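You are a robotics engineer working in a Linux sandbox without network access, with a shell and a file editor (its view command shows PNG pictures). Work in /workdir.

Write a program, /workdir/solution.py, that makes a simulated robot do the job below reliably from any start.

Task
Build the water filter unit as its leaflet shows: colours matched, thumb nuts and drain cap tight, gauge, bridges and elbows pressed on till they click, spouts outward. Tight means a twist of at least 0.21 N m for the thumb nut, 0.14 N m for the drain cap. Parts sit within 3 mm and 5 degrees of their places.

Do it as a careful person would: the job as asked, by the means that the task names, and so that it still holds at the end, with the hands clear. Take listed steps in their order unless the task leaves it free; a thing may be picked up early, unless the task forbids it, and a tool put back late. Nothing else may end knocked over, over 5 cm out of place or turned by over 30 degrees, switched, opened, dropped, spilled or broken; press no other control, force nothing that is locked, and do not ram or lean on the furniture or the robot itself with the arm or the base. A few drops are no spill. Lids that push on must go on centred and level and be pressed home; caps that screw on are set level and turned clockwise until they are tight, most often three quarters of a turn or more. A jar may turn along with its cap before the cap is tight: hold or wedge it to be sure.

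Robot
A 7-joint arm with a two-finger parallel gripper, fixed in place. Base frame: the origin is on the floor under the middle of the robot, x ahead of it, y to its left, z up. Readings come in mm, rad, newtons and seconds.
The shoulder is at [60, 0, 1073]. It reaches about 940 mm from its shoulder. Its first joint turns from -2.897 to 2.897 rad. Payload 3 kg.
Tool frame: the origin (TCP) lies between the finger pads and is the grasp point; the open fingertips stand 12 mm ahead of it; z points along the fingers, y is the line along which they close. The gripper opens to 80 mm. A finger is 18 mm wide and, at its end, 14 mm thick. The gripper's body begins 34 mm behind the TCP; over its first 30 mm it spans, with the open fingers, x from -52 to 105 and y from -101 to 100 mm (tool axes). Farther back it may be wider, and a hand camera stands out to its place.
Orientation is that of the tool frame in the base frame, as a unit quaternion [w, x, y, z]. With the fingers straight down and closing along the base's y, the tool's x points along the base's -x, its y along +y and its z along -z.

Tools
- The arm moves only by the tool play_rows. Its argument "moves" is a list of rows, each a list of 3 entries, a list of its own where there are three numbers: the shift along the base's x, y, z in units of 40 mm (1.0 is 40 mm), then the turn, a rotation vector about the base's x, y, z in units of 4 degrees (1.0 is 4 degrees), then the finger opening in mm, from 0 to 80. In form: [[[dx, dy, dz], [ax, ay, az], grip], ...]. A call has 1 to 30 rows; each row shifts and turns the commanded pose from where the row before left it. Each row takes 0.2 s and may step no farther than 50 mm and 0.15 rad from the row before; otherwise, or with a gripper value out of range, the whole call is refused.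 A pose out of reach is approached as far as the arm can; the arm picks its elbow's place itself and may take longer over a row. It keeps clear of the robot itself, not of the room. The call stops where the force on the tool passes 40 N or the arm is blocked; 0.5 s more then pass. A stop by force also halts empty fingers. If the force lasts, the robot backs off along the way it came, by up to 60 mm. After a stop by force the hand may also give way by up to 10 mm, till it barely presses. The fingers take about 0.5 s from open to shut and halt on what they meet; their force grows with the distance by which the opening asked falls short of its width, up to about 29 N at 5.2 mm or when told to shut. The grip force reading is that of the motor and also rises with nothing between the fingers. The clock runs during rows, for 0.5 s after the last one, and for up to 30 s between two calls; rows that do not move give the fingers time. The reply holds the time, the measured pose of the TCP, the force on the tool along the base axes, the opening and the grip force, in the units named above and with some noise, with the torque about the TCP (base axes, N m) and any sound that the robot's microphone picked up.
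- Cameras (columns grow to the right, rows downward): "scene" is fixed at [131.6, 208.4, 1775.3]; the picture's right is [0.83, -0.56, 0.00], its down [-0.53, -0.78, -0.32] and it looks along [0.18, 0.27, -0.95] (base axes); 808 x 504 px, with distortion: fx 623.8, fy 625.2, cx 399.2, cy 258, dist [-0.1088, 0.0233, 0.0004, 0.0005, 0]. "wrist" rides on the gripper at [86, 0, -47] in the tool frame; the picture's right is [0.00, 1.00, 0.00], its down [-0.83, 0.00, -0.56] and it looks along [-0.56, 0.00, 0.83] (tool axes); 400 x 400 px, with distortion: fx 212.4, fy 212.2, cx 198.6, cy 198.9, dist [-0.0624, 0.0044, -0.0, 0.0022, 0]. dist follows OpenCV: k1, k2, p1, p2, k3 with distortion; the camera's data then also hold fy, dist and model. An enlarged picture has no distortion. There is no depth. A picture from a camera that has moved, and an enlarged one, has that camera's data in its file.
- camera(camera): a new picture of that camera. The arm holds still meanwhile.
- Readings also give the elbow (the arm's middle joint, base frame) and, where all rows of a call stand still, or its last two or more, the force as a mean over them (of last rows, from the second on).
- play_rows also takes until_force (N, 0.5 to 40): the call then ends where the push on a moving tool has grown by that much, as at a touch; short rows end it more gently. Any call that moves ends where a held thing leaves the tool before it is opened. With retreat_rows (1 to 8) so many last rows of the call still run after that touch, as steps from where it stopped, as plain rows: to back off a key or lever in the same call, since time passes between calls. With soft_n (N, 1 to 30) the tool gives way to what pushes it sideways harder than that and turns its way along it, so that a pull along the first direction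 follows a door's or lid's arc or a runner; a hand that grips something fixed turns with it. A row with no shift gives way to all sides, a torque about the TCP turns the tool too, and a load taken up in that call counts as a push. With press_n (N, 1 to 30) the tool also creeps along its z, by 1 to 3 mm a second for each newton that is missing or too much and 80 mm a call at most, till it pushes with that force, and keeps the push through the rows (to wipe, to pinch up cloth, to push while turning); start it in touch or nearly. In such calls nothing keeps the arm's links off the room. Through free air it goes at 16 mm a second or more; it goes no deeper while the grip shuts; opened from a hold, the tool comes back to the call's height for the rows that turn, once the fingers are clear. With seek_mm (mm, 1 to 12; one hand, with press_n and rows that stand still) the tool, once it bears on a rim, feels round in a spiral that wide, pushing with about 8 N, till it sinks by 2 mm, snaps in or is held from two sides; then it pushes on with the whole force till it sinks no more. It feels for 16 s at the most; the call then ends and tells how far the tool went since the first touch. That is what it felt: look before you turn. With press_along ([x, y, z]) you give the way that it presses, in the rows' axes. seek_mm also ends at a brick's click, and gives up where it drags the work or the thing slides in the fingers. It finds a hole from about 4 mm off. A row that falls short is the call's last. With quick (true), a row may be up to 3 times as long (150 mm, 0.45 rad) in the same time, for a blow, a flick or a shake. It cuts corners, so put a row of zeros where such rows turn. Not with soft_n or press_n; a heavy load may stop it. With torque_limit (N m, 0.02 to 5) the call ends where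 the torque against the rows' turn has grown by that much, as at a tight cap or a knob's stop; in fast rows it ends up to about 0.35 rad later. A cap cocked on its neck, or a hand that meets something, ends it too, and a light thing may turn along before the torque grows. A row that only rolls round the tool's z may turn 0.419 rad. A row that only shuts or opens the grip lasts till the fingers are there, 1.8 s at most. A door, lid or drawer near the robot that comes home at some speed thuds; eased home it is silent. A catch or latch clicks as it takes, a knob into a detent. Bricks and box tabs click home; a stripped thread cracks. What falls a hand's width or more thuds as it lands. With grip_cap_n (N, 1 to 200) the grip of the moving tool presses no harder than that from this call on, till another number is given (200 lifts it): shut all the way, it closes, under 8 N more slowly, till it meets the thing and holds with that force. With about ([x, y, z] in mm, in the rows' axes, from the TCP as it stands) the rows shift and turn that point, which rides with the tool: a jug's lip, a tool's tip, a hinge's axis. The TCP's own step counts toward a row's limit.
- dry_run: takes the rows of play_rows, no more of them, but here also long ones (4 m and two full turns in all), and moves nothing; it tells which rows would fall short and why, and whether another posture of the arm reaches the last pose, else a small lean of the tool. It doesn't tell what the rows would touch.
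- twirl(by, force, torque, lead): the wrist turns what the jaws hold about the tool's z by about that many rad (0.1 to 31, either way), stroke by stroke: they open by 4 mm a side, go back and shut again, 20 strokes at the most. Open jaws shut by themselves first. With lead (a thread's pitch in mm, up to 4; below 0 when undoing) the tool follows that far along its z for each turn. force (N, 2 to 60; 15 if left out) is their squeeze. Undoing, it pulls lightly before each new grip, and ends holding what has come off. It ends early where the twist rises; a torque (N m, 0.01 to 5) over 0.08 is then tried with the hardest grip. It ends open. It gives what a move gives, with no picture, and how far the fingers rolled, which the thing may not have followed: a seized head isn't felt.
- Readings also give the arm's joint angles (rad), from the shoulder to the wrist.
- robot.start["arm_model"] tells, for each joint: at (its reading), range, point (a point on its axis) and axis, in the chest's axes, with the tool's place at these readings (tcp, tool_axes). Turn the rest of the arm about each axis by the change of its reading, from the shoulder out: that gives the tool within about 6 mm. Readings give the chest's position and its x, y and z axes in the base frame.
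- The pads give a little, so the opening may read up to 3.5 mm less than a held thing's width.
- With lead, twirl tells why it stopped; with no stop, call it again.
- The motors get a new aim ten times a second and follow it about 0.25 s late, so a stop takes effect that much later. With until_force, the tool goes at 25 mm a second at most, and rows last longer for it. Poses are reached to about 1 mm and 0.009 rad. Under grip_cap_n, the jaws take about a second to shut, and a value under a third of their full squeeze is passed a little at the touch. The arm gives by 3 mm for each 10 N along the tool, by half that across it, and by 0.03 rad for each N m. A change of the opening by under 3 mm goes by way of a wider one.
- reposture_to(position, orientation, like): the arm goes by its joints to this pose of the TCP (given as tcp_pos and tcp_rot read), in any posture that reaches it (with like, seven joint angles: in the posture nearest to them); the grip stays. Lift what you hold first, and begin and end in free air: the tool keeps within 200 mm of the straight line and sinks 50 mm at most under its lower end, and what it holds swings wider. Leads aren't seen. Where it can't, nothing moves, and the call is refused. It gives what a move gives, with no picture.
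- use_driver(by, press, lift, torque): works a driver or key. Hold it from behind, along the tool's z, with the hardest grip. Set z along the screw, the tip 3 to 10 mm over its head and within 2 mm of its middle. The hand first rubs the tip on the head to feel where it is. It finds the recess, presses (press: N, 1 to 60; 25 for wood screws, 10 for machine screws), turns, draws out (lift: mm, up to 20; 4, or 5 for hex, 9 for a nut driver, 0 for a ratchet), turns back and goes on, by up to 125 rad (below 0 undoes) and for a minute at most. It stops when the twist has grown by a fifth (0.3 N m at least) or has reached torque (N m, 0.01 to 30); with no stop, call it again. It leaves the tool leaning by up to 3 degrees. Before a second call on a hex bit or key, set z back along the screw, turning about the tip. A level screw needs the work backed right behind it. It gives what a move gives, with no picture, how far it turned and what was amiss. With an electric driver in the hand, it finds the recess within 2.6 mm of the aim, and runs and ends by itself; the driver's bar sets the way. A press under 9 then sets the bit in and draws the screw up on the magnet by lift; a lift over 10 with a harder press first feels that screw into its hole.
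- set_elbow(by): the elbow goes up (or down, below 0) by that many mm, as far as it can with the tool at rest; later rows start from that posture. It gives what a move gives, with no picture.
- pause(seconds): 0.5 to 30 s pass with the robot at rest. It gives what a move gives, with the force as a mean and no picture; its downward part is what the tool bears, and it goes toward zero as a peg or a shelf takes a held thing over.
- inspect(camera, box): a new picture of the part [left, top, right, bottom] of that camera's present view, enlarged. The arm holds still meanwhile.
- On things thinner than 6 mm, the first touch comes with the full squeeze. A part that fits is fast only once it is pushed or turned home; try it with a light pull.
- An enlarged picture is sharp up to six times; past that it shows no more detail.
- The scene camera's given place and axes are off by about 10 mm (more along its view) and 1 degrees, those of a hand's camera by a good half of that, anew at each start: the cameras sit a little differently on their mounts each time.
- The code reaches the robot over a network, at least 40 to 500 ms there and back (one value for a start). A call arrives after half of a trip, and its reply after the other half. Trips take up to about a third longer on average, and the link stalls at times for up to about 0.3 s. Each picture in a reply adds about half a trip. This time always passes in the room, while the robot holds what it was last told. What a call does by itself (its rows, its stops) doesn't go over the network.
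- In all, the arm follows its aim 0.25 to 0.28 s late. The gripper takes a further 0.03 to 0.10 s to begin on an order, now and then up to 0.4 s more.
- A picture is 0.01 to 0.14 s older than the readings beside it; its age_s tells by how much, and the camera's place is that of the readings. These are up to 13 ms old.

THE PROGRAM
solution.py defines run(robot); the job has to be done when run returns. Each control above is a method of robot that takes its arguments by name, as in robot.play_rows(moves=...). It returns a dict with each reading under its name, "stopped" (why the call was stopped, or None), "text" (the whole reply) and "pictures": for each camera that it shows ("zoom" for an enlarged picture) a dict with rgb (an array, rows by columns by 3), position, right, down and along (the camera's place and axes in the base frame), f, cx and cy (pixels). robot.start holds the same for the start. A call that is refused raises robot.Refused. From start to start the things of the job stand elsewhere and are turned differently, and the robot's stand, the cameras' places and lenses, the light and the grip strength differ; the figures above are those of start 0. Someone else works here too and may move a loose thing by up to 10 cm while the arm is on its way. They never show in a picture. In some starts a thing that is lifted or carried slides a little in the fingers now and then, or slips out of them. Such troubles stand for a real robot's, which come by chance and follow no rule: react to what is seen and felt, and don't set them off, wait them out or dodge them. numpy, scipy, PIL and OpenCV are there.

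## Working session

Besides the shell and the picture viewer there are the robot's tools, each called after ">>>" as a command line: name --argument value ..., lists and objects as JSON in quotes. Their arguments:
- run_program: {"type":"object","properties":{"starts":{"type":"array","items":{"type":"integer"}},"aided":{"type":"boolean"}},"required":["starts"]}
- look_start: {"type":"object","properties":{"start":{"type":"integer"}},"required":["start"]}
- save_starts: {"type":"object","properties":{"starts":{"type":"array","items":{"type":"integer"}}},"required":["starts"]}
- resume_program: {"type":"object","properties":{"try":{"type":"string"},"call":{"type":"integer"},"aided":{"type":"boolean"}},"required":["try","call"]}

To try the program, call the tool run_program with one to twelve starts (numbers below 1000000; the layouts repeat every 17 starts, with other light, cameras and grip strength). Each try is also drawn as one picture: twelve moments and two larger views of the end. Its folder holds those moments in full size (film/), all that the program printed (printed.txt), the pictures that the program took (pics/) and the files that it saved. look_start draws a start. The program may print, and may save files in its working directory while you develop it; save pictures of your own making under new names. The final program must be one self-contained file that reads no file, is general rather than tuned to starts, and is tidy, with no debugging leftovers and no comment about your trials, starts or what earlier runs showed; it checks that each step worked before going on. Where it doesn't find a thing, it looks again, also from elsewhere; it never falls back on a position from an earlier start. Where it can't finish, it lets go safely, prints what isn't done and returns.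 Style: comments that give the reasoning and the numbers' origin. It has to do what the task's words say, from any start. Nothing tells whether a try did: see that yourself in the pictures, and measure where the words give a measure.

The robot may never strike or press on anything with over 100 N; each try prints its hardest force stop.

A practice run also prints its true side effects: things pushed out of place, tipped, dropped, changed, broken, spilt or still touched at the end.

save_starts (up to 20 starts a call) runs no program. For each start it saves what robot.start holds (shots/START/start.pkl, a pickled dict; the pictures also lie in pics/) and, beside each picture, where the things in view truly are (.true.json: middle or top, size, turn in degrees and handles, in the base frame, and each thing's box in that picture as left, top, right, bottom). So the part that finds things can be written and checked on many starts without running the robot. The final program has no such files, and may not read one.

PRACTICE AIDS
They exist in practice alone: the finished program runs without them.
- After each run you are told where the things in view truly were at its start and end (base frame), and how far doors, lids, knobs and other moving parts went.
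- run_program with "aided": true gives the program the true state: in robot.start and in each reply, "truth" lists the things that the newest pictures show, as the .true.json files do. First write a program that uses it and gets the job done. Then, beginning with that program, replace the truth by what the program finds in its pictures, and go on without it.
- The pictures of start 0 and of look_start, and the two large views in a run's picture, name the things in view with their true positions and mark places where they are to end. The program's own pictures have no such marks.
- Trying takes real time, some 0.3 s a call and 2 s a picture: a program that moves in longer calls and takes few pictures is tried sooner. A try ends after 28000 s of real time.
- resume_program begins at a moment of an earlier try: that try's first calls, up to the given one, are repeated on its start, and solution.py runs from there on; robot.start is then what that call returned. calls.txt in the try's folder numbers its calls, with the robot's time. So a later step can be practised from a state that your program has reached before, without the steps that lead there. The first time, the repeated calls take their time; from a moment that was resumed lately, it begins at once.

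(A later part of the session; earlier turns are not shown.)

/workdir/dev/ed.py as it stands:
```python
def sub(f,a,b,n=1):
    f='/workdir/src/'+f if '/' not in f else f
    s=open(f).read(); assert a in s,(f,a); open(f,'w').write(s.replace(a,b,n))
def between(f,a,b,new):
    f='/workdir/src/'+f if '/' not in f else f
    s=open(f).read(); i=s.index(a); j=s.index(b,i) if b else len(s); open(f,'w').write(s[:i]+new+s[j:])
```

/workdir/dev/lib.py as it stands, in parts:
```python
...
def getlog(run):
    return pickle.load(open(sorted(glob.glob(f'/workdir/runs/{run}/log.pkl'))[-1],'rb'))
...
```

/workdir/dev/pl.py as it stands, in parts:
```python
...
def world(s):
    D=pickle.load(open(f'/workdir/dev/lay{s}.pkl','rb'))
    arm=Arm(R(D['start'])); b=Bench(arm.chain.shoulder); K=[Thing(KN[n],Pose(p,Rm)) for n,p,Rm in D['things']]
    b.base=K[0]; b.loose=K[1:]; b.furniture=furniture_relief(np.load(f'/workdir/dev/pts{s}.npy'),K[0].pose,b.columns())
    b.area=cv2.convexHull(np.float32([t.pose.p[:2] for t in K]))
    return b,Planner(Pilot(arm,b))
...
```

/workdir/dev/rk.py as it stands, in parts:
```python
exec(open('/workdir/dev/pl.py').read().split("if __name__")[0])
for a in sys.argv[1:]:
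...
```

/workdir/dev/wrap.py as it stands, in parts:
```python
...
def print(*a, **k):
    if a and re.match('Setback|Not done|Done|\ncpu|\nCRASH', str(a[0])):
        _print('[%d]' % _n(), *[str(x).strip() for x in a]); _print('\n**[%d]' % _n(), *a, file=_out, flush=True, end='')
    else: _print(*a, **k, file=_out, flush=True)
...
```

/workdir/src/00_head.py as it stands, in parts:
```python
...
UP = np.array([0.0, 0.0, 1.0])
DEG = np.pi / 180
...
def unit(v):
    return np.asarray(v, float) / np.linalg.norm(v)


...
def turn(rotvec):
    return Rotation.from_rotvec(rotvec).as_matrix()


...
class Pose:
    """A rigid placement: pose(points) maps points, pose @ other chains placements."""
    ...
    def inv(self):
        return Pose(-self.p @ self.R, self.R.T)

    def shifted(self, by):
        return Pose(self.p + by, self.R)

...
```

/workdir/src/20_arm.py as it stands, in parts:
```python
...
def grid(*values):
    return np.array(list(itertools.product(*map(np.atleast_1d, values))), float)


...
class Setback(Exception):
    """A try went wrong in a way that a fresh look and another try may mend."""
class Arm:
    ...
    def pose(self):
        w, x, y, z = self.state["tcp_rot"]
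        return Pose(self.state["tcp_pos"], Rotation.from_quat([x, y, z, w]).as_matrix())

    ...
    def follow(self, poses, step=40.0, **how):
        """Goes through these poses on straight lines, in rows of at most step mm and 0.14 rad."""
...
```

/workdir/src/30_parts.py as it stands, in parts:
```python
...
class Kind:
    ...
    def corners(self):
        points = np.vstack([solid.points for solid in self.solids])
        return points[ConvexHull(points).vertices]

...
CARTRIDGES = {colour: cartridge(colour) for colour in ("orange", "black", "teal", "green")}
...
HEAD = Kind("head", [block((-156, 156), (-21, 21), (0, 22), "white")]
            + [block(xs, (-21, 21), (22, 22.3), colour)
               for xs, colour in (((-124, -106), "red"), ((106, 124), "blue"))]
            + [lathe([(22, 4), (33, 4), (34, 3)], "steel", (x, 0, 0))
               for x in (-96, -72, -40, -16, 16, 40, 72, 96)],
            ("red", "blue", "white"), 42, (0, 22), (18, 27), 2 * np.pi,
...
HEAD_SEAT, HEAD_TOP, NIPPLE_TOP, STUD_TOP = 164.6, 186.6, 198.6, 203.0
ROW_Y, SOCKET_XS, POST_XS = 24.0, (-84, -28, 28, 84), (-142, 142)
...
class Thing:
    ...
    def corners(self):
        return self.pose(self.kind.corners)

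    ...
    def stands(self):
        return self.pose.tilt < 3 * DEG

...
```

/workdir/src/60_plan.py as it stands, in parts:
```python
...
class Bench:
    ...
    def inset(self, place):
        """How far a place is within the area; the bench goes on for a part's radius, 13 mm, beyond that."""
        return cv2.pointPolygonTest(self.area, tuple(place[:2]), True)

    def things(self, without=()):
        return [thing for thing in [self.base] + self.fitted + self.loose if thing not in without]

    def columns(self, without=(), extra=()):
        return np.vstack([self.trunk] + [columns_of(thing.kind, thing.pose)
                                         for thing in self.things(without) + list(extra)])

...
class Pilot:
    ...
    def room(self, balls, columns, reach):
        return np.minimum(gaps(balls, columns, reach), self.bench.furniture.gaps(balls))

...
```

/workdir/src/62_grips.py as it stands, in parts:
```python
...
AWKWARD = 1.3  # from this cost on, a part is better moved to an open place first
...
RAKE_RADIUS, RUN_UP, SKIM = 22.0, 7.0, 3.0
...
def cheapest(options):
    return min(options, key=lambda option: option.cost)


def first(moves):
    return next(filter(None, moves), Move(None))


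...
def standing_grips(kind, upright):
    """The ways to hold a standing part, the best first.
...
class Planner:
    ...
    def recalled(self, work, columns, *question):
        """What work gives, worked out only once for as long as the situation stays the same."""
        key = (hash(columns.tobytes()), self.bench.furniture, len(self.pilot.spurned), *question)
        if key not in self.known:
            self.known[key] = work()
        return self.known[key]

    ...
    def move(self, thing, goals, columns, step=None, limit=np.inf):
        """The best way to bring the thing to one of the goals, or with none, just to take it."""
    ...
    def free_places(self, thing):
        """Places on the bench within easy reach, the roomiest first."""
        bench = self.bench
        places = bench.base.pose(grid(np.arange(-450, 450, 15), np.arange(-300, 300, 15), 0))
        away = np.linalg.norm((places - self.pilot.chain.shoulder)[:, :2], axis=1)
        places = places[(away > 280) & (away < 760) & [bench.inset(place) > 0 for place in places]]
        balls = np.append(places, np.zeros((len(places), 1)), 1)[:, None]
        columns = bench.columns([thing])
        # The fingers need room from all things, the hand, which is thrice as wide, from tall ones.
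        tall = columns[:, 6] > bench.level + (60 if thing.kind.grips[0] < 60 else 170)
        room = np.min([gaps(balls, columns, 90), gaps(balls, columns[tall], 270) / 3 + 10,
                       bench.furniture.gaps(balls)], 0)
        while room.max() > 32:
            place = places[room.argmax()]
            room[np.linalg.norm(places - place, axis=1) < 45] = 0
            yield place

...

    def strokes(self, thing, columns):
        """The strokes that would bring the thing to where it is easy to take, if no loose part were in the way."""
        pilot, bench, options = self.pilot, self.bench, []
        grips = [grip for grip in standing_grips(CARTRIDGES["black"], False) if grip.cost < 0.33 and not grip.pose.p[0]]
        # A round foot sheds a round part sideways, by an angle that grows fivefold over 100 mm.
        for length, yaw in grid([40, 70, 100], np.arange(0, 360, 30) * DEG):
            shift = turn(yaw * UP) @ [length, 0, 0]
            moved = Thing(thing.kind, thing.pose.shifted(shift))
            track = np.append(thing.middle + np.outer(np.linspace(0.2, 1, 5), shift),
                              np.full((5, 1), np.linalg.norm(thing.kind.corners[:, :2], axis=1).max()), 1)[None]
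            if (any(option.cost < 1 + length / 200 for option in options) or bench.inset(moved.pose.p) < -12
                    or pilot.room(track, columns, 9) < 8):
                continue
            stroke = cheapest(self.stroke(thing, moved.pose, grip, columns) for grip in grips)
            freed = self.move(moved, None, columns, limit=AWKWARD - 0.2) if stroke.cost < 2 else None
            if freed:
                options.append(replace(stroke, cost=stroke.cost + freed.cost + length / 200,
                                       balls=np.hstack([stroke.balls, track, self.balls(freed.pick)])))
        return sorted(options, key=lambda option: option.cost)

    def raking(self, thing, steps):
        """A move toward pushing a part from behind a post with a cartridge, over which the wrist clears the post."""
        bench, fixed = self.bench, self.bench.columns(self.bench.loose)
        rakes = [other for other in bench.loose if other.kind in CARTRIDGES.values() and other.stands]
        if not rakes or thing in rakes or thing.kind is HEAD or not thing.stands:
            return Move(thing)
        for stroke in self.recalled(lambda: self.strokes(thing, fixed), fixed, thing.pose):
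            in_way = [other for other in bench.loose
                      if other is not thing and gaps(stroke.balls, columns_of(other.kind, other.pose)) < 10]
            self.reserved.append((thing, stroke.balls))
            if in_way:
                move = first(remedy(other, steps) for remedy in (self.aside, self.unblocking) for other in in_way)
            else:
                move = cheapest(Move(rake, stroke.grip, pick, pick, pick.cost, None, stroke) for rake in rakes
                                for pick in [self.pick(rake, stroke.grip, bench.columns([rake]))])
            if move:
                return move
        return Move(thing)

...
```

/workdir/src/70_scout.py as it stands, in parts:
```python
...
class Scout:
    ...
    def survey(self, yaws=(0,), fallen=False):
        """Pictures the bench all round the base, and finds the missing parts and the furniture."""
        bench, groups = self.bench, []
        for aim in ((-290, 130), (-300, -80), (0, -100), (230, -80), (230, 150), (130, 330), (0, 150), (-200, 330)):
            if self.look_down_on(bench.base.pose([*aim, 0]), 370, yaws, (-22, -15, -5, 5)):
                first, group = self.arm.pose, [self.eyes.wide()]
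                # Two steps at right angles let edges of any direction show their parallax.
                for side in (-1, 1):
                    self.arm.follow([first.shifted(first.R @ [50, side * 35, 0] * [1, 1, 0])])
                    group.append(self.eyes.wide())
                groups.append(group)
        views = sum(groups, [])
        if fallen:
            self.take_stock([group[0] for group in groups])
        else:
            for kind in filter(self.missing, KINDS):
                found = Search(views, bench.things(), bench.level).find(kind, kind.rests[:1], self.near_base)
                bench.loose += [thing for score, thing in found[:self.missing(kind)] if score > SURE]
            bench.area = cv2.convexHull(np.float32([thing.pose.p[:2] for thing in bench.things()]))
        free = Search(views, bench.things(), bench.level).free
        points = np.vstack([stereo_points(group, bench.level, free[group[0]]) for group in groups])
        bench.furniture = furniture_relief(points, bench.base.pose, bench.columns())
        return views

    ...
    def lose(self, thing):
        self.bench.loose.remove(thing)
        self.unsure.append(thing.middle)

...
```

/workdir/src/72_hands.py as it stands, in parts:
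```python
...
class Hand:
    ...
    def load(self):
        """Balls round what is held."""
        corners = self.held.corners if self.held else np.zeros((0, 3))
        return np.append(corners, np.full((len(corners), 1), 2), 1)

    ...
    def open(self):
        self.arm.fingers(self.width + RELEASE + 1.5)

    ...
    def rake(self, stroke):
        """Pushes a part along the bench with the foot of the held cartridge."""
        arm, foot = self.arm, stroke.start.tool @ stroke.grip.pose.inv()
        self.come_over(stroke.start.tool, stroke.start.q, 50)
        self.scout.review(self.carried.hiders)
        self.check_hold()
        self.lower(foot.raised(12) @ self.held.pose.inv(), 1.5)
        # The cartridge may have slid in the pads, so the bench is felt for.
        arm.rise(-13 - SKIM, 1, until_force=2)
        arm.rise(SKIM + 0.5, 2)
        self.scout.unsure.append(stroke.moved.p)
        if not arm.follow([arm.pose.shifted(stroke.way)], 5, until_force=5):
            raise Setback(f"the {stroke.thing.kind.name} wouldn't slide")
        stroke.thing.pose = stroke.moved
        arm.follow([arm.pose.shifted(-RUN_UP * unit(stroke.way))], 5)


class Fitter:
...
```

```bash
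cd /workdir && cat > /tmp/e3.py <<'EOF'
exec(open('/workdir/dev/ed.py').read())
between('62_grips.py','''    def strokes(self''','''    def raking(''','''    def strokes(self, thing, length, columns):
        """The strokes of that length that would bring the thing to where it is easy to take, the best first."""
        grips = [grip for grip in standing_grips(CARTRIDGES["black"], False) if grip.cost < 0.33 and not grip.pose.p[0]]
        radius, options = np.linalg.norm(thing.kind.corners[:, :2], axis=1).max(), []
        for yaw in np.arange(0, 360, 15) * DEG:
            shift = turn(yaw * UP) @ [length, 0, 0]
            moved = Thing(thing.kind, thing.pose.shifted(shift))
            track = np.insert(thing.middle + np.outer(np.linspace(0.2, 1, 5), shift), 3, radius, 1)[None]
            if self.bench.inset(moved.pose.p) < -12 or self.pilot.room(track, columns, 9) < 8:
                continue
            stroke = cheapest(self.stroke(thing, moved.pose, grip, columns) for grip in grips)
            freed = stroke.cost < AWKWARD and self.move(moved, None, columns, limit=AWKWARD - 0.2)
            if freed:
                options.append(replace(stroke, cost=stroke.cost + freed.cost,
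                                       balls=np.hstack([stroke.balls, track, self.balls(freed.pick)])))
        return sorted(options, key=lambda option: option.cost)

''')
sub('62_grips.py','''        for stroke in self.recalled(lambda: self.strokes(thing, fixed), fixed, thing.pose):
''','''        # A round foot sheds a round part sideways, by an angle that grows fivefold over 100 mm.
        for stroke in itertools.chain.from_iterable(
                self.recalled(lambda: self.strokes(thing, length, fixed), fixed, thing.pose, length)
                for length in (75, 105, 45)):
''')
sub('70_scout.py','''            bench.area = cv2.convexHull(np.float32([thing.pose.p[:2] for thing in bench.things()]))
''','''            # The bench goes on behind the base, where the leaflet stands.
            places = [thing.pose.p for thing in bench.things()] + list(bench.base.pose(grid([-160, 160], 200, 0)))
            bench.area = cv2.convexHull(np.float32(places)[:, :2].copy())
''')
sub('dev/pl.py','''np.float32([t.pose.p[:2] for t in K])''','''np.float32([t.pose.p for t in K]+list(K[0].pose(grid([-160,160],200,0))))[:,:2].copy()''')
EOF
python3 /tmp/e3.py && export OMP_NUM_THREADS=1 && (python3 dev/pl.py 8 2 7 0 1 3 4 6 10 > /tmp/a.txt 2>&1 & python3 dev/pl.py 9 5 16 11 12 13 14 15 > /tmp/b.txt 2>&1; wait; cat /tmp/a.txt /tmp/b.txt)
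```

```text
Still running in the background as job /tmp/bash_jobs.1000/5df5c04f1cd1 (pid 7555).
```

```bash
cat /tmp/a.txt /tmp/b.txt
```

```text
8; 125s; cart(186,165)>(269,-90) 0.1+0.0 L20; cart(240,59)>(-284,-14) 0.0+0.0; nut(148,96)>(45,-194) 1.1+0.0 L10 s-1.2; cart(269,-90)>(-179,165) 0.0+0.0; elbo(212,-8)>(269,-90) 0.3+0.0; cart(-237,-139)>(-237,-139) 0.0+0.0 L20; RAKE drain cap(255,162)>(150,163) c1.4 L35 slant15; cap(150,163)>(-29,-194) 0.6+0.0 L20 s-0.8
2; 79s; nut(197,-2)>(-74,-195) 1.1+0.0 SW; cart(66,121)>(255,0) 0.0+0.0; nut(214,144)>(-150,-105) 0.8+0.1 L20 s-1.2; cart(252,82)>(-270,-89) 0.0+0.0; cart(255,0)>(255,0) 0.0+0.0 L30; RAKE gauge(227,234)>(246,162) c1.5 L45 slant15; cap(5,101) 0.5+0.5 s0.4
7; 107s; nut(99,113)>(-285,0) 0.7+0.0 s-0.8; elbo(202,12)>(-195,-90) 0.6+0.0 L10 s0.4; cart(278,117)>(-255,75) 0.0+0.0; nut(178,126)>(-315,-105) 0.7+0.1 L20 s0.8; elbo(201,76)>(255,90) 0.2+0.0 L20; cart(-29,119)>(60,120) 0.0+0.0; cart(-242,152)>(255,30) 0.0+0.0; cart(-255,75)>(210,120) 0.0+0.0; cart(60,120)>(60,120) 0.0+0.0; RAKE seal ring(-136,125)>(-209,145) c0.3 L0 slant0
0; 50s; brid(20,142)>(180,-104) 0.0+0.0; brid(-74,144)>(-254,60) 0.2+0.0 L10 s-0.4; nut(92,122)>(-164,-194) 0.0+0.2 L20; ring(-222,117)>(45,150) 0.5+0.2 s-0.8
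1; 22s; nut(178,158)>(135,-120) 0.1+0.1 L20; nut(228,234)>(-285,-90) 0.2+0.1 L20; head(-73,-112) 1.3+0.0
3; 24s; nut(268,99)>(-60,-195) 0.3+0.2 L20
4; 106s; brid(-86,130)>(-285,45) 0.1+0.3 L20; cart(229,89)>(-300,-75) 0.0+0.0; nut(293,136)>(29,-210) 0.8+0.1 L30 s0.4; cart(77,138)>(-60,150) 0.0+0.0; elbo(163,142)>(-240,90) 1.0+0.1 L20 s-0.4
6; 24s; cart(198,118)>(-300,-105) 0.0+0.0; elbo(187,47)>(-135,-210) 0.7+0.2 L50
10; 146s; cart(-200,45)>(-120,-195) 0.1+0.0 L10; brid(-310,54)>(-300,60) 0.0+0.4 L10; cart(45,127)>(-300,-15) 0.0+0.0; elbo(102,98)>(-225,135) 0.6+0.0 L10; cart(219,252)>(-15,135) 0.9+0.0 L30; cap(194,180)>(0,-180) 1.4+0.1 L10 s-1.2 SW; head(-39,-107) 1.1+0.0; nut(215,7) 1.3+0.0 s0.4 SW
9; 99s; cart(242,-17)>(60,-209) 0.0+0.0; cart(36,136)>(-254,-134) 0.1+0.0; nut(102,95)>(239,-29) 0.6+0.0 s-0.4; cart(60,-209)>(60,-209) 0.0+0.0 L30; RAKE thumb nut(211,150)>(139,169) c0.9 L30 slant0; nut(139,169)>(-59,-179) 0.4+0.2 L30 s-0.4
5; 57s; brid(-16,140)>(-105,-179) 0.8+0.0 L10; nut(61,131)>(194,-194) 0.3+0.0 L10; cart(266,41)>(-285,90) 0.0+0.1 L20; cart(261,103)>(-45,120) 0.2+0.0 L30; cart(-245,188)>(-245,188) 0.0+0.0 L30; RAKE thumb nut(159,100)>(97,142) c1.4 L15 slant15; nut(97,142)>(254,-75) 0.2+0.1 L20; head(-29,-106) 0.8+0.0 SW
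16; 39s; cart(79,108)>(-45,-195) 0.1+0.0; cap(37,-184)>(269,-90) 0.2+0.0 L10; cart(-209,95)>(-209,95) 0.0+0.0; RAKE seal ring(-56,102)>(15,82) c0.8 L0 slant0; ring(15,82)>(-239,-60) 0.4+0.0 L10 s0.4; ring(-263,186) 0.8+0.0 L20 SW
11; 36s; cap(-96,162)>(45,-195) 0.3+0.0 L30; cart(131,108)>(-284,74) 0.0+0.0; brid(49,121)>(210,-90) 0.3+0.0
12; 56s; cap(96,132)>(0,-210) 1.0+0.0 L10; nut(-60,126)>(-285,-14) 0.9+0.0 L20 s0.8; elbo(28,120)>(134,-180) 0.1+0.0; cart(-200,108)>(-240,-90) 0.0+0.0; brid(-298,102)>(-254,120) 0.0+0.0; ring(-108,101)>(-239,60) 0.8+0.2 L20; head(-15,-109) 1.0+0.0
13; 19s; cap(228,92)>(-195,-165) 0.6+0.0 L30; ring(-32,104)>(-30,-210) 0.2+0.0 L10 s0.4
14; 27s; cap(6,117)>(30,-180) 0.6+0.0 L10; nut(137,108)>(-255,15) 0.7+0.0 L20; elbo(229,-16)>(-225,-45) 0.3+0.1 L20
15; 43s; nut(248,43)>(254,-75) 0.1+0.0 L30; cart(160,125)>(-225,-45) 0.1+0.0 L10; nut(215,-17)>(209,-90) 0.0+0.0; elbo(245,96)>(209,-30) 0.6+0.4 L30 s0.4
```

```bash
cd /workdir && cat > /tmp/e4.py <<'EOF'
exec(open('/workdir/dev/ed.py').read())
sub('62_grips.py','''        columns = bench.columns([thing])
        # The fingers need room from all things, the hand, which is thrice as wide, from tall ones.
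''','''        columns = bench.columns([thing], [Thing(HEAD, bench.base.pose @ Pose((0, ROW_Y, HEAD_SEAT)))])
        # The fingers need room from all things; the hand, thrice as wide, from tall ones and the unit to be.
''')
sub('72_hands.py','''        self.scout.unsure.append(stroke.moved.p)
        if not arm.follow''','''        if not arm.follow''')
sub('72_hands.py','''        stroke.thing.pose = stroke.moved
        arm.follow([arm.pose.shifted(-RUN_UP * unit(stroke.way))], 5)
''','''        stroke.thing.pose = stroke.moved
        self.scout.lose(stroke.thing)
        arm.follow([arm.pose.shifted(-RUN_UP * unit(stroke.way))], 5)
''')
sub('72_hands.py','''            raise Setback(f"the {stroke.thing.kind.name} wouldn't slide")''','''            self.scout.lose(stroke.thing)
            raise Setback(f"the {stroke.thing.kind.name} wouldn't slide")''')
EOF
python3 /tmp/e4.py && sed -n '/def rake/,/^class/p' src/72_hands.py; cat dev/x_stop.py; dev/build.sh dev/wrap.py
```

```text
    def rake(self, stroke):
        """Pushes a part along the bench with the foot of the held cartridge."""
        arm, foot = self.arm, stroke.start.tool @ stroke.grip.pose.inv()
        self.come_over(stroke.start.tool, stroke.start.q, 50)
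        self.scout.review(self.carried.hiders)
        self.check_hold()
        self.lower(foot.raised(12) @ self.held.pose.inv(), 1.5)
        # The cartridge may have slid in the pads, so the bench is felt for.
        arm.rise(-13 - SKIM, 1, until_force=2)
        arm.rise(SKIM + 0.5, 2)
        if not arm.follow([arm.pose.shifted(stroke.way)], 5, until_force=5):
            self.scout.lose(stroke.thing)
            raise Setback(f"the {stroke.thing.kind.name} wouldn't slide")
        stroke.thing.pose = stroke.moved
        self.scout.lose(stroke.thing)
        arm.follow([arm.pose.shifted(-RUN_UP * unit(stroke.way))], 5)


class Fitter:
_work = Job.advance
def _work2(job):
    if len(DEV['marks']) >= STOP: job.patience = 0; return
    _work(job)
Job.advance = _work2
STOP = 5
2531 solution.py
```

>>> run_program --starts '[8,5]' --aided true

```text
start 8: the program ran to its end; ended at 2448 s after 1253 calls; force stops 0; side effects: none; picture: runs/028_start8/film.png
truly, at the start (base frame, mm): filter base middle [274.0, 582.0, 841.0], turned 0.0 degrees; sediment cartridge middle [459.0, 747.0, 814.0], turned 12.0 degrees; carbon cartridge middle [37.0, 441.0, 814.0], turned -121.0 degrees; membrane cartridge middle [513.0, 643.0, 814.0], turned 88.0 degrees; mineral cartridge middle [20.0, 641.0, 814.0], turned 140.0 degrees; seal ring middle [129.0, 408.0, 744.0], turned 24.0 degrees; seal ring middle [252.0, 715.0, 744.0], turned -162.0 degrees; seal ring middle [-58.0, 502.0, 744.0], turned 152.0 degrees; seal ring middle [68.0, 372.0, 744.0], turned 172.0 degrees; filter head middle [327.0, 466.0, 757.0], turned 3.0 degrees; pressure gauge middle [468.0, 380.0, 754.0], turned 84.0 degrees; drain cap middle [529.0, 746.0, 749.0],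 turned 2.0 degrees; thumb nut middle [421.0, 680.0, 748.0], turned -15.0 degrees; thumb nut middle [542.0, 572.0, 748.0], turned -2.0 degrees; bridge pipe middle [79.0, 534.0, 755.0], turned 99.0 degrees; bridge pipe middle [126.0, 473.0, 755.0], turned -76.0 degrees
truly, at the end (base frame, mm): filter base middle [273.0, 582.0, 841.0], turned 1.0 degrees; sediment cartridge middle [189.0, 605.0, 840.0], turned 154.0 degrees; carbon cartridge middle [245.0, 606.0, 840.0], turned -61.0 degrees; membrane cartridge middle [301.0, 607.0, 840.0], turned -36.0 degrees; mineral cartridge middle [357.0, 607.0, 840.0], turned -174.0 degrees; filter head middle [272.0, 606.0, 921.0], turned 0.0 degrees; pressure gauge middle [216.0, 548.0, 780.0], turned 104.0 degrees; drain cap middle [332.0, 549.0, 775.0], turned -179.0 degrees; thumb nut middle [131.0, 605.0, 934.0], turned -92.0 degrees; thumb nut middle [415.0, 607.0, 934.0], turned -161.0 degrees; bridge pipe middle [328.0, 606.0, 942.0], turned -180.0 degrees; bridge pipe middle [216.0, 605.0, 942.0], turned 1.0 degrees; bridge pipe middle [272.0, 606.0, 942.0], turned -179.0 degrees; inlet elbow middle [169.0, 605.0, 942.0], turned -1.0 degrees; outlet elbow middle [376.0, 606.0, 942.0], turned -1.0 degrees; filter leaflet middle [323.0, 895.0, 873.0], turned -3.0 degrees
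[122] Setback: a move was refused: it found no way there; nothing moved
[1253] Done: the filter unit is built.
[1253] cpu 271 s, calls 1254, pictures 199

start 5: the program ran to its end; ended at 2266 s after 1423 calls; force stops 0; side effects: none; picture: runs/028_start5/film.png
truly, at the start (base frame, mm): filter base middle [269.0, 627.0, 841.0], turned 4.0 degrees; sediment cartridge middle [521.0, 746.0, 814.0], turned 6.0 degrees; carbon cartridge middle [39.0, 647.0, 814.0], turned 4.0 degrees; membrane cartridge middle [530.0, 685.0, 814.0], turned 0.0 degrees; mineral cartridge middle [11.0, 796.0, 814.0], turned -10.0 degrees; seal ring middle [59.0, 709.0, 744.0], turned -41.0 degrees; seal ring middle [-62.0, 583.0, 744.0], turned 138.0 degrees; seal ring middle [248.0, 443.0, 744.0], turned 59.0 degrees; seal ring middle [15.0, 553.0, 744.0], turned -149.0 degrees; filter head middle [246.0, 518.0, 757.0], turned 0.0 degrees; pressure gauge middle [486.0, 514.0, 754.0], turned 16.0 degrees; drain cap middle [537.0, 457.0, 749.0], turned 171.0 degrees; thumb nut middle [320.0, 763.0, 748.0], turned 174.0 degrees; thumb nut middle [422.0, 738.0, 748.0], turned -2.0 degrees; bridge pipe middle [68.0, 448.0, 755.0], turned 89.0 degrees; bridge pipe middle [243.0, 765.0, 755.0], turned 178.0 degrees
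truly, at the end (base frame, mm): filter base middle [268.0, 627.0, 841.0], turned 4.0 degrees; sediment cartridge middle [182.0, 645.0, 840.0], turned -41.0 degrees; carbon cartridge middle [238.0, 649.0, 840.0], turned 33.0 degrees; membrane cartridge middle [293.0, 653.0, 840.0], turned 49.0 degrees; mineral cartridge middle [349.0, 657.0, 840.0], turned -87.0 degrees; filter head middle [265.0, 651.0, 921.0], turned 4.0 degrees; pressure gauge middle [212.0, 590.0, 780.0], turned 65.0 degrees; drain cap middle [328.0, 598.0, 775.0], turned 6.0 degrees; thumb nut middle [124.0, 641.0, 934.0], turned 143.0 degrees; thumb nut middle [422.0, 738.0, 748.0], turned -2.0 degrees; bridge pipe middle [68.0, 448.0, 755.0], turned 89.0 degrees; bridge pipe middle [175.0, 439.0, 755.0], turned 4.0 degrees; bridge pipe middle [332.0, 427.0, 755.0], turned 176.0 degrees; inlet elbow middle [487.0, 611.0, 755.0], turned -57.0 degrees; outlet elbow middle [431.0, 406.0, 755.0], turned -102.0 degrees; long peg middle [-159.0, 689.0, 808.0], turned 0.0 degrees
[235] Setback: no clear way there
[269] Setback: the black cartridge has been moved
[387] Setback: no clear way there
[431] Setback: no clear way there
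[477] Setback: no clear way there
[1173] Setback: no way to go on
[1255] Setback: no way to go on
[1338] Setback: no way to go on
[1421] Setback: no way to go on
[1423] Not done: thumb nut, bridge, bridge, bridge, red elbow, blue elbow
[1423] cpu 475 s, calls 1424, pictures 318
```

```bash
cd /workdir; cut -c1-330 runs/028_start8/dev.txt; echo; cut -c1-330 runs/028_start5/dev.txt
```

```text
#105 survey () missing []
#105 orange cartridge(187,165)>(270,-90) c0.5 L20 s0.0 pin(-1.1,-1.2)0.81   REFUSED reposture_to it found no way there; nothing moved

**[122] Setback: a move was refused: it found no way there; nothing moved
#123 orange cartridge(186,164)>(186,164) c0.1 L20 s0.0 hold-skip base(0.0,-0.2)0.92
#149 orange cartridge(186,164)>(270,-90) c0.5 L20 s0.0 pin(0.2,0.1)0.80 hold-skip
#176 teal cartridge(240,60)>(45,-195) c0.3 L0 s0.0 pin(0.8,-0.3)0.68 hold(-0.1,-0.4,-0.5)0.77
#204 thumb nut(148,97)>(-90,-195) c1.2 L10 s-1.2 pin(0.7,-0.8)0.82 hold(-0.7,0.0,1.0)0.86
#236 orange cartridge(270,-90)>(-285,-15) c0.3 L0 s0.0 pin(0.2,-0.1)0.94 hold(0.2,-0.2,-0.4)0.79
#265 red elbow(212,-9)>(270,-90) c0.3 L0 s0.0 pin(-0.5,-0.4,-2.0)0.88 hold(-0.3,-0.1,-0.0,1.0)0.91
#292 black cartridge(-238,-140)>(-238,-140) c0.0 L20 s0.0 RAKE drain cap(257,164)>(152,165) c1.3 L35 slant15 pin(0.7,0.6)0.81 hold(0.1,0.1,-0.5)0.90 hold(0.3,-0.2,-0.2)0.90
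  #356 exam drain cap(152,160,9) t0 -> (152,160,9) t0 TRUE(-0.9,0.0,0.1) t0
#356 drain cap(152,160)>(225,-45) c1.9 L20 s-0.4 pin(-0.7,0.2)0.85 hold(-0.5,0.8,-0.4)0.59
#384 gauge(194,-204) c0.0 L10 s0.0 pin(-0.4,-0.0)0.84 hold(-0.4,0.2,-1.4)0.65 aim(0.7,0.7)0.79 end(-0.4,-0.4,0.1)
#414 drain cap(225,-45) c0.6 L0 s0.0 pin(0.7,-0.5)0.91 hold(-0.3,0.4,0.4)0.58 aim(0.7,0.1)0.84 T(-13,12,8,19,6,25,24)True end(0.2,-0.5,-0.2) base(0.3,-0.5)0.92
#552 teal cartridge(45,-194) c0.0 L0 s0.0 pin(0.5,-0.2)0.77 hold(0.3,-0.4,-0.2)0.82 aim(0.2,-0.5)0.89 end(0.3,0.4,-0.4) ver(-0.3,0.0,0.3)0.89
#583 black cartridge(-239,-139) c0.0 L10 s0.0 pin(0.4,-0.2)0.75 hold(0.2,-0.3,-0.3)0.84 aim(0.4,0.6)0.81 end(0.5,0.7,0.2) ver(0.2,0.5,0.4)0.79
#615 orange cartridge(-285,-15) c0.3 L0 s0.0 pin(-0.1,-0.1)0.89 hold(0.4,-0.3,-0.3)0.85 aim(0.3,-0.0)0.89 end(0.5,0.0,-0.1) ver(-0.2,-0.4,0.3)0.92
#650 green cartridge(-255,62) c0.3 L0 s0.0 pin(1.6,0.1)0.72 hold(0.4,-0.4,-0.3)0.77 aim(0.6,0.2)0.85 end(0.4,0.8,0.2) ver(0.6,0.5,0.4)0.68 base(-0.3,-0.3)0.93
#692 seal ring(-206,-207) c0.1 L0 s0.0 pin(-0.9,-0.7)0.93 hold(0.1,-0.6,0.3)0.85 aim(0.2,-0.1)0.89 end(0.4,0.5,-0.2) ver(0.5,-0.4,0.6)0.90
#726 seal ring(-331,-77) c0.1 L0 s0.0 pin(-1.6,-0.0)0.93 hold(0.0,-0.2,-0.5)0.85 aim(0.1,0.1)0.88 end(0.4,0.5,0.0) ver(0.1,0.0,0.3)0.91
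#765 seal ring(-146,-172) c0.1 L0 s0.0 pin(0.2,-0.3)0.91 hold(0.2,-0.4,-0.4)0.80 aim(0.4,0.4)0.86 end(0.5,0.4,0.1) ver(0.2,-0.2,0.2)0.90
#798 seal ring(-22,134) c0.8 L10 s0.0 pin(0.7,0.9)0.88 hold(0.1,-0.2,-0.3)0.78 aim(0.2,-0.0)0.79 end(0.6,0.7,0.2) ver(0.2,-0.4,0.4)0.91 base(0.0,0.1)0.92
#840 head(53,-115) c0.3 L0 s0.0 pin(-1.0,-0.7)0.95 hold(0.0,-0.1,-0.3)0.69 end(0.2,0.4,-0.0) ver(0.1,-0.4,-0.3)0.83 base(0.1,-0.3)0.92
#877 thumb nut(-90,-195) c0.0 L0 s0.0 pin(-0.0,-1.1)0.88 hold(-0.0,0.1,0.0)0.78 aim(-0.4,1.1)0.61 T(-2,12,13,22,20,11,9,2,16,23,27,34,34)True end(0.4,-0.1,0.1) base(-0.4,0.7)0.92
#976 thumb nut(269,-12) c0.3 L0 s0.8 pin(0.1,-1.2)0.90 hold(-0.0,-0.3,0.4)0.60 aim(-0.9,-0.2)0.63 T(-1,-6,13,18,29,27,45)True end(0.1,0.8,-0.1) base(0.1,-0.0)0.92
#1071 bridge(-149,-107) c0.2 L10 s0.0 pin(0.4,0.7,-0.3)0.92 hold(0.1,-0.0,0.5)0.62 aim(-0.2,1.1)0.79 SEEK end(-0.6,-0.3,0.0)
#1101 bridge(277,-176) c0.3 L20 s0.0 pin(0.2,-0.0,0.6)0.93 hold(-0.3,0.2,-0.0)0.80 aim(-0.4,0.9)0.76 SEEK end(1.8,-0.2,-0.5)
#1133 bridge(-195,-45) c0.5 L20 s0.0 pin(-1.1,-0.2)0.77 hold(0.7,-3.4,0.7)0.33 aim(-0.7,-0.3)0.83 end(1.2,0.6,-0.1) base(-0.3,0.1)0.92
#1176 blue elbow(117,-197) c0.0 L0 s0.0 pin(0.5,-1.7,0.7)0.82 hold(0.1,-0.5,-0.9,1.8)0.65 aim(0.0,0.7)0.53 end(-0.3,-0.0,-0.3) align(-0.5,0.7,-1.6)0.65
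#1208 red elbow(270,-90) c0.0 L0 s0.0 pin(-0.3,-0.5,-1.3)0.83 hold(-0.4,-0.7,-0.4,1.6)0.87 aim(-1.7,-0.1)0.75 end(0.8,0.6,-0.6) align(-1.0,0.1,-1.2)0.93 base(-0.2,0.0)0.92
**[1253] Done: the filter unit is built.
**[1253] 
cpu 271 s, calls 1254, pictures 199


#104 survey () missing []
#104 bridge(-16,140)>(-105,-180) c1.0 L10 s0.0 pin(0.8,0.4,-0.6)0.90 hold(-0.4,-0.1,-0.1)0.84
#132 thumb nut(62,132)>(195,-195) c0.4 L10 s0.0 pin(-0.4,0.7)0.84 hold(-0.7,1.0,0.9)0.90
#161 teal cartridge(266,40)>(-285,90) c0.4 L20 s0.0 pin(0.0,-0.6)0.92 hold(0.1,-0.2,-0.2)0.87
#188 orange cartridge(262,103)>(255,-75) c0.6 L30 s0.0 pin(-0.6,-0.7)0.86 hold(0.1,-0.1,-0.5)0.80
#218 green cartridge(-245,188)>(-245,188) c0.0 L30 s0.0 RAKE thumb nut(160,101)>(98,143) c1.4 L15 slant15 pin(0.3,-0.9)0.81
**[235] Setback: no clear way there
#236 green cartridge(-245,187)>(-245,187) c0.0 L30 s0.0 hold-skip base(-0.1,0.1)0.92
#264 teal cartridge(-285,90)>(-285,90) c0.0 L30 s0.0 RAKE thumb nut(161,101)>(98,143) c1.6 L15 slant15 pin(-9.4,0.5)0.91
**[269] Setback: the black cartridge has been moved base(-0.3,-0.1)0.92
  #370 exam black cartridge(-227,37,74) t0 -> (-227,36,74) t0 TRUE(0.6,-0.1,-0.6) t0
#370 survey ((-50, -25.0, 0),) missing []
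#370 teal cartridge(-284,90)>(-284,90) c0.0 L30 s0.0 RAKE thumb nut(161,101)>(99,143) c1.6 L15 slant15 pin(-0.2,0.1)0.76
**[387] Setback: no clear way there
#388 teal cartridge(-285,90)>(-300,45) c0.0 L30 s0.0 hold-skip base(0.3,-0.0)0.92
#416 orange cartridge(255,-75)>(255,-75) c0.0 L10 s0.0 RAKE thumb nut(160,101)>(90,125) c1.6 L10 slant0 pin(0.1,-0.1)0.92
**[431] Setback: no clear way there
#432 orange cartridge(256,-75)>(256,-75) c0.0 L10 s0.0 hold(0.4,-0.7,-0.1)0.93 base(-0.1,-0.1)0.92
#460 green cartridge(-245,187)>(-245,187) c0.0 L10 s0.0 RAKE thumb nut(161,101)>(90,125) c1.7 L10 slant0 pin(-0.1,-0.0)0.81
**[477] Setback: no clear way there
#478 green cartridge(-246,187)>(-246,187) c0.0 L10 s0.0 hold(0.4,-0.4,-0.2)0.84 base(-0.1,0.3)0.92
#506 gauge(209,-128) c0.4 L20 s0.0 pin(0.5,0.5)0.81 hold(-0.4,-1.2,-0.5)0.64 aim(0.5,0.3)0.84 end(-0.1,0.2,-0.8)
#537 drain cap(257,-188) c0.7 L0 s0.0 pin(-0.4,-0.4)0.89 hold(-0.7,0.4,0.7)0.75 aim(0.6,0.4)0.86 T(-7,11,12,12,16,24,15,23)True end(0.4,-0.4,-2.7) base(-0.4,-0.4)0.92
#669 teal cartridge(-300,45) c0.0 L0 s0.0 pin(0.3,-0.4)0.72 hold(0.4,-0.4,-0.1)0.92 aim(0.5,0.2)0.89 end(0.5,0.5,-0.0) ver(-0.3,-0.2,0.3)0.88
#701 black cartridge(-227,36) c0.0 L10 s0.0 pin(0.1,-0.1)0.82 hold(-0.5,-0.6,-0.2)0.81 aim(0.1,0.2)0.81 end(0.4,0.1,-0.1) ver(0.3,0.1,0.7)0.75
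#738 orange cartridge(256,-75) c0.3 L0 s0.0 pin(-0.4,0.4)0.94 hold(0.2,-0.4,-0.2)0.91 aim(0.5,0.2)0.90 end(-0.1,0.6,0.1) ver(0.0,-0.3,0.6)0.91
#771 green cartridge(-245,187) c0.4 L0 s0.0 pin(-0.1,0.2)0.77 hold(0.6,-0.3,-0.2)0.90 aim(0.6,0.2)0.85 end(-0.1,0.3,0.1) ver(0.2,-0.4,0.7)0.74 base(0.0,0.2)0.92
#813 seal ring(-256,-57) c0.1 L0 s0.0 pin(-0.7,0.2)0.93 hold(0.1,-0.8,-0.5)0.90 aim(0.2,-0.1)0.89 end(-0.1,0.7,-0.3) ver(-0.0,0.0,0.4)0.91
#846 seal ring(-330,-21) c0.1 L0 s0.0 pin(-0.9,-0.0)0.93 hold(-0.1,-0.1,-0.6)0.90 aim(0.0,-0.0)0.93 end(-0.1,0.6,0.1) ver(-0.5,0.3,0.3)0.91
#879 seal ring(-32,-181) c0.2 L0 s0.0 pin(-0.2,-0.1)0.93 hold(0.1,-0.4,-0.5)0.90 aim(-0.1,-0.2)0.87 end(0.6,0.8,-0.3) ver(-0.3,0.3,0.4)0.91
#912 seal ring(-201,95) c0.3 L0 s-0.4 pin(-1.6,0.6)0.90 hold(0.0,0.2,-0.6)0.88 aim(-0.3,-0.8)0.79 end(-0.0,0.6,-0.3) ver(0.7,-0.2,0.5)0.90 base(-0.0,-0.1)0.92
#958 head(-29,-107) c1.4 L0 s0.0 SW pin(0.0,-0.2)0.92 hold(-0.2,0.4,-0.2)0.75 end(0.2,0.3,0.1) ver(0.1,-0.2,-0.4)0.90 base(0.1,0.3)0.92
#1003 thumb nut(196,-195) c0.0 L0 s0.0 pin(-0.1,-0.1)0.86 hold(-0.4,0.1,0.9)0.88 aim(-0.4,0.1)0.59 T(-4,8,16,21,20,32,31)True end(0.4,-0.2,0.6) base(-0.6,-0.0)0.92
#1173 survey ((-50, -25.0, 0),) missing []
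**[1173] Setback: no way to go on base(0.2,0.1)0.92
#1255 survey ((-50, -25.0, 0),) missing []
**[1255] Setback: no way to go on base(-0.1,0.2)0.92
#1338 survey ((-50, -25.0, 0),) missing []
**[1338] Setback: no way to go on base(-0.0,0.1)0.92
#1421 survey ((-50, -25.0, 0),) missing []
**[1421] Setback: no way to go on
**[1423] Not done: thumb nut, bridge, bridge, bridge, red elbow, blue elbow
**[1423] 
cpu 475 s, calls 1424, pictures 318
```

View /workdir/runs/028_start8/film.png

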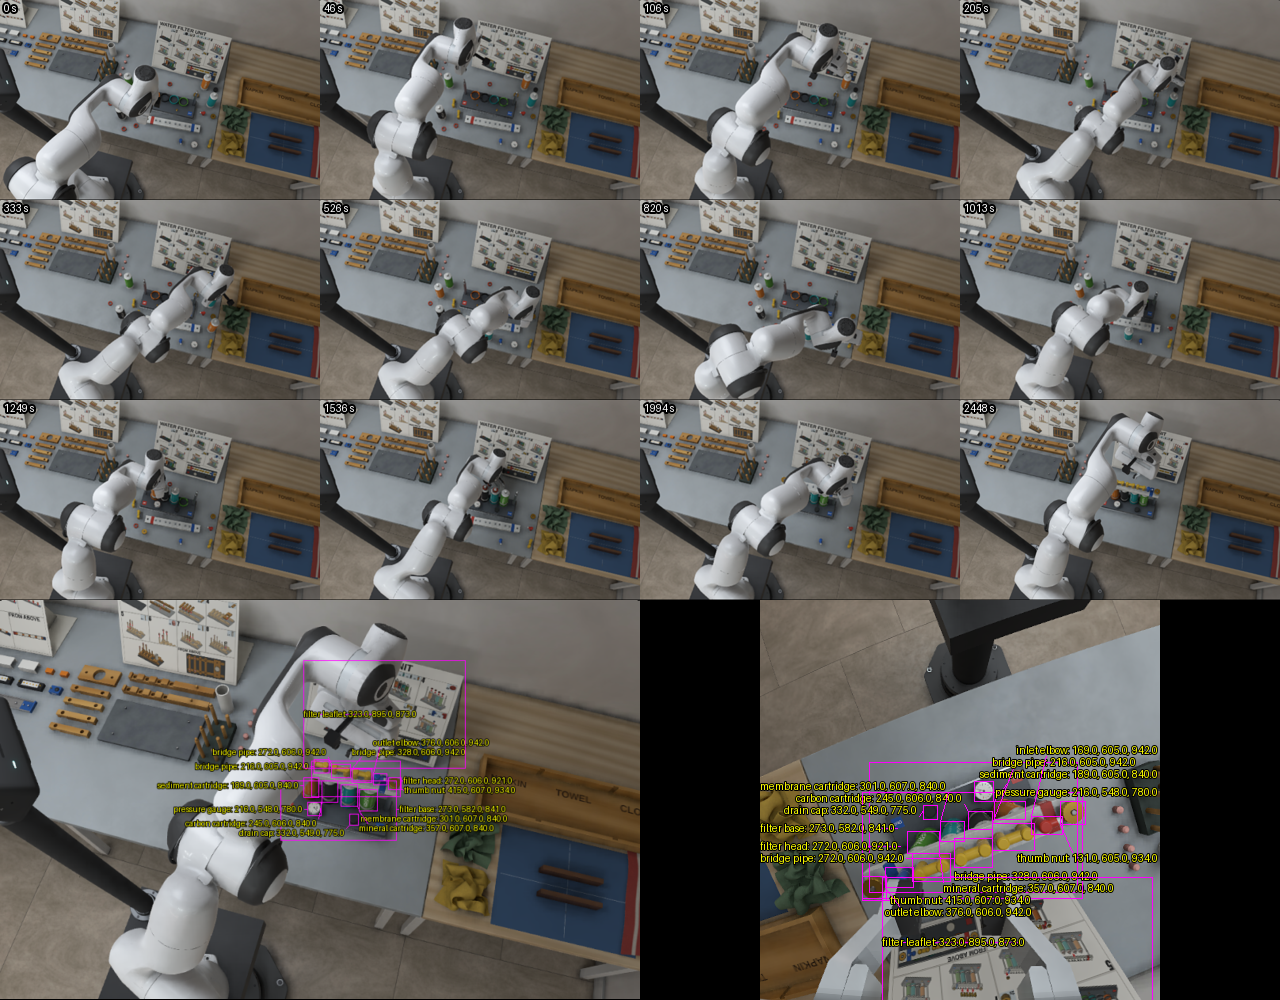

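```bash
cd /workdir && ls -la --time-style=full-iso runs/028_start8 runs/028_start5 | grep -v '^d' | awk '{print $5,$7,$9}'; cat dev/cl.py; python3 dev/cl.py 028_start8 118 126; python3 - <<'EOF'
exec(open('/workdir/dev/rt.py').read().split("if __name__")[0])
L=getlog('028_start8')
for i in range(119,124): 
    n,kw,r,w=L['calls'][i]; print(i,n,{k:np.round(v,2) for k,v in kw.items() if k!='moves'},r.get('joint angles'),r.get('tcp_pos'))
print(L['start']['arm_model']['range'])
M=pickle.load(open('runs/028_start5/marks.pkl','rb'))
for D in M[3:8]:
    B=Pose(*D['base'][1:]).inv()
    print(D['call'],[(t[0],B(t[1])[:2].round()) for t in D['loose'] if 'black' in t[0]])
EOF
```

```text
  
  
31129 00:00:00.000000000 calls.txt
3954 02:46:12.929701382 dev.txt
1623440 00:00:00.000000000 film.png
73952666 02:46:12.913701381 log.pkl
1009407 02:46:12.685701373 marks.pkl
431 02:46:12.929701382 printed.txt
128727 02:14:32.197635874 solution.py
  
  
  
27830 00:00:00.000000000 calls.txt
3825 02:46:35.877702173 dev.txt
1619771 00:00:00.000000000 film.png
47529247 02:46:35.865702172 log.pkl
620413 02:46:35.712162045 marks.pkl
154 02:46:35.877702173 printed.txt
128727 02:14:26.183244440 solution.py
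# cl.py run from to : lists the calls of a run
exec(open('/workdir/dev/lib.py').read())
L=getlog(sys.argv[1]+'*'*('start' not in sys.argv[1])); a,b=int(sys.argv[2]),int(sys.argv[3]) if len(sys.argv)>3 else None
B=Pose(*L['survey']['base']); Bi=B.inv()
for i,(name,kw,r,where) in list(enumerate(L['calls']))[a:b]:
    if 'tcp_pos' not in r: print(i,name,where[:2] or r); continue
    if name=='pause' and '-p' not in sys.argv: continue
    k={x:y for x,y in kw.items() if x not in('moves','position','orientation','like','press_along')}
    mv='%dr %s g%.0f'%(len(kw['moves']),(B.R.T@np.sum([m[0] for m in kw['moves']],0)*40).round(1),kw['moves'][-1][2]) if 'moves' in kw else ''
    print(i,'%.0fs'%r['time_s'],name[:6],'<'.join(w for w in where if w not in('call','play','<genexpr>','follow'))[:24],mv,k or '','->',Bi(r['tcp_pos']).round(1),'F',(B.R.T@r['force']).round(1),'Tz',r['torque'][2],'w',r['width'],(r['stopped'] or '')[:40])
    if '-t' in sys.argv: print(r['text'])
118 183s play_r stand<fingers<grasp<take 1r [0. 0. 0.] g0  -> [187.2 163.6 116.8] F [-0.3 -0.3  0.9] Tz 0.01 w 43.1 
120 186s play_r rise<take<carry_out<_car 3r [ 0.  0. 10.] g0 {'until_force': 9} -> [188.  163.6 127.1] F [ 0.4  1.  -1. ] Tz -0.01 w 43.1 
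121 188s play_r rise<travel<come_over<se 6r [  0.   0. 180.] g0  -> [188.7 163.8 305.5] F [-0.3  0.4 -2. ] Tz -0.02 w 43.1 
122 reposture_to {'refused': 'it found no way there; nothing moved'}
123 191s play_r rise<back_off<recover<wo 9r [ 0.  0. 35.] g0 {'until_force': 9} -> [187.3 164.1 340.9] F [ 0.5  0.6 -2.1] Tz 0.02 w 43.1 
124 192s repost go<travel<come_over<set_   -> [187.7 163.5 292.4] F [ 0.1 -0.8 -1.5] Tz -0.02 w 43.1 
119 pause {'seconds': np.float64(0.5)} [1.026, 1.108, 0.086, 0.984, -0.03, 0.705, -3.297] [458.2, 747.3, 856.7]
120 play_rows {'until_force': np.int64(9)} [1.023, 1.093, 0.087, 0.988, -0.031, 0.717, -3.295] [459.0, 747.3, 867.0]
121 play_rows {} [1.009, 0.93, 0.131, 0.82, -0.063, 1.051, -3.276] [459.7, 747.5, 1045.4]
122 reposture_to {'position': array([ 521.23,  622.79, 1036.96]), 'orientation': array([-0.03,  0.88, -0.46, -0.06]), 'like': array([ 0.88,  0.81,  0.05,  0.95,  0.1 ,  1.34, -1.29])} None None
123 play_rows {'until_force': np.int64(9)} [1.016, 0.955, 0.134, 0.686, -0.068, 1.159, -3.274] [458.3, 747.8, 1080.8]
[[-2.86234, 2.86234], [-1.72788, 1.72788], [-2.86234, 2.86234], [0.10472, 3.03687], [-2.86234, 2.86234], [-0.57596, 3.12414], [-3.64774, 2.07694]]
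188 [('black cartridge', array([-219.,   35.]))]
218 [('black cartridge', array([-219.,   35.]))]
264 [('black cartridge', array([-218.,   35.]))]
370 [('black cartridge', array([-227.,   36.]))]
416 [('black cartridge', array([-228.,   36.]))]
```

```bash
cd /workdir && for d in runs/024_* runs/026_*; do echo $d $(stat -c '%y' $d/solution.py | cut -c12-19) $(stat -c '%y' $d/log.pkl | cut -c12-19) $(tail -1 $d/printed.txt); done; python3 - <<'EOF'
exec(open('/workdir/dev/rt.py').read().split("if __name__")[0])
L=getlog('028_start8')
for i in range(162,170): 
    n,kw,r,w=L['calls'][i]; print(i,n,{k:np.round(v,2) for k,v in kw.items() if k!='moves'},r.get('joint angles'),r.get('tcp_pos'),r['time_s'])
print(L['calls'][165][2]['text'])
import collections
for run in ('028_start8','028_start5'):
    L=getlog(run); C=collections.Counter(); T=collections.Counter(); t=0
    for n,kw,r,w in L['calls']:
        C[n]+=1
        if 'time_s' in r: T[n]+=r['time_s']-t; t=r['time_s']
    print({k:(C[k],round(T[k])) for k in C})
EOF
```

```text
runs/024_start0 22:54:17 23:15:14 [690] cpu 189 s, calls 691, pictures 134
runs/024_start2 22:56:21 23:23:12 [879] cpu 279 s, calls 880, pictures 163
runs/024_start4 22:53:42 23:35:02 [1399] cpu 299 s, calls 1400, pictures 204
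runs/024_start5 22:56:21 23:16:46 [655] cpu 201 s, calls 656, pictures 115
runs/024_start6 22:54:35 23:27:27 [1373] cpu 497 s, calls 1374, pictures 357
runs/024_start7 22:56:00 23:14:44 [447] cpu 233 s, calls 448, pictures 105
runs/024_start8 22:54:36 23:13:29 [395] cpu 236 s, calls 396, pictures 96
runs/024_start9 22:56:21 23:35:43 [1323] cpu 369 s, calls 1324, pictures 229
runs/026_start2 00:51:36 01:03:18 [293] cpu 230 s, calls 294, pictures 75
runs/026_start6 00:51:48 01:02:07 [256] cpu 196 s, calls 257, pictures 67
runs/026_start7 00:51:39 01:00:28 [207] cpu 178 s, calls 208, pictures 65
runs/026_start8 00:51:52 01:13:06 [692] cpu 444 s, calls 693, pictures 184
162 pause {'seconds': np.float64(0.5)} [1.019, 1.112, 0.096, 0.979, -0.044, 0.707, -3.29] [458.7, 747.6, 857.0] 268.6
163 play_rows {'until_force': np.int64(9)} [1.018, 1.091, 0.099, 0.99, -0.047, 0.717, -3.286] [458.7, 747.5, 866.9] 270.1
164 play_rows {} [1.0, 0.915, 0.145, 0.848, -0.073, 1.038, -3.271] [458.4, 746.1, 1046.3] 272.2
165 reposture_to {'position': array([ 519.71,  624.27, 1034.49]), 'orientation': array([-0.01,  0.94, -0.34, -0.03]), 'like': array([ 0.89,  0.87,  0.05,  0.84,  0.02,  1.42, -1.52])} [0.892, 0.871, 0.061, 0.843, 0.01, 1.426, -1.517] [519.4, 624.2, 1034.3] 276.3
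166 reposture_to {'position': array([ 544.45,  494.13, 1046.9 ]), 'orientation': array([-0.17, -0.26,  0.95, -0.05]), 'like': array([0.77, 0.82, 0.  , 0.86, 0.08, 1.81, 0.24])} [0.757, 0.819, 0.021, 0.857, 0.072, 1.806, 0.241] [544.5, 493.8, 1047.0] 279.7
167 play_rows {} [0.763, 0.808, 0.017, 0.911, 0.066, 1.758, 0.251] [544.3, 494.6, 1032.6] 280.7
168 pause {'seconds': np.float64(0.5)} [0.763, 0.808, 0.017, 0.913, 0.066, 1.758, 0.251] [544.3, 494.6, 1032.4] 282.1Traceback (most recent call last):
  File "<stdin>", line 4, in <module>
    return _wrapfunc(a, 'round', decimals=decimals, out=out)
    return _wrapit(obj, method, *args, **kwds)
    result = getattr(arr, method)(*args, **kwds)
numpy._core._exceptions._UFuncNoLoopError: ufunc 'multiply' did not contain a loop with signature matching types (dtype('<U5'), dtype('float64')) -> None
```

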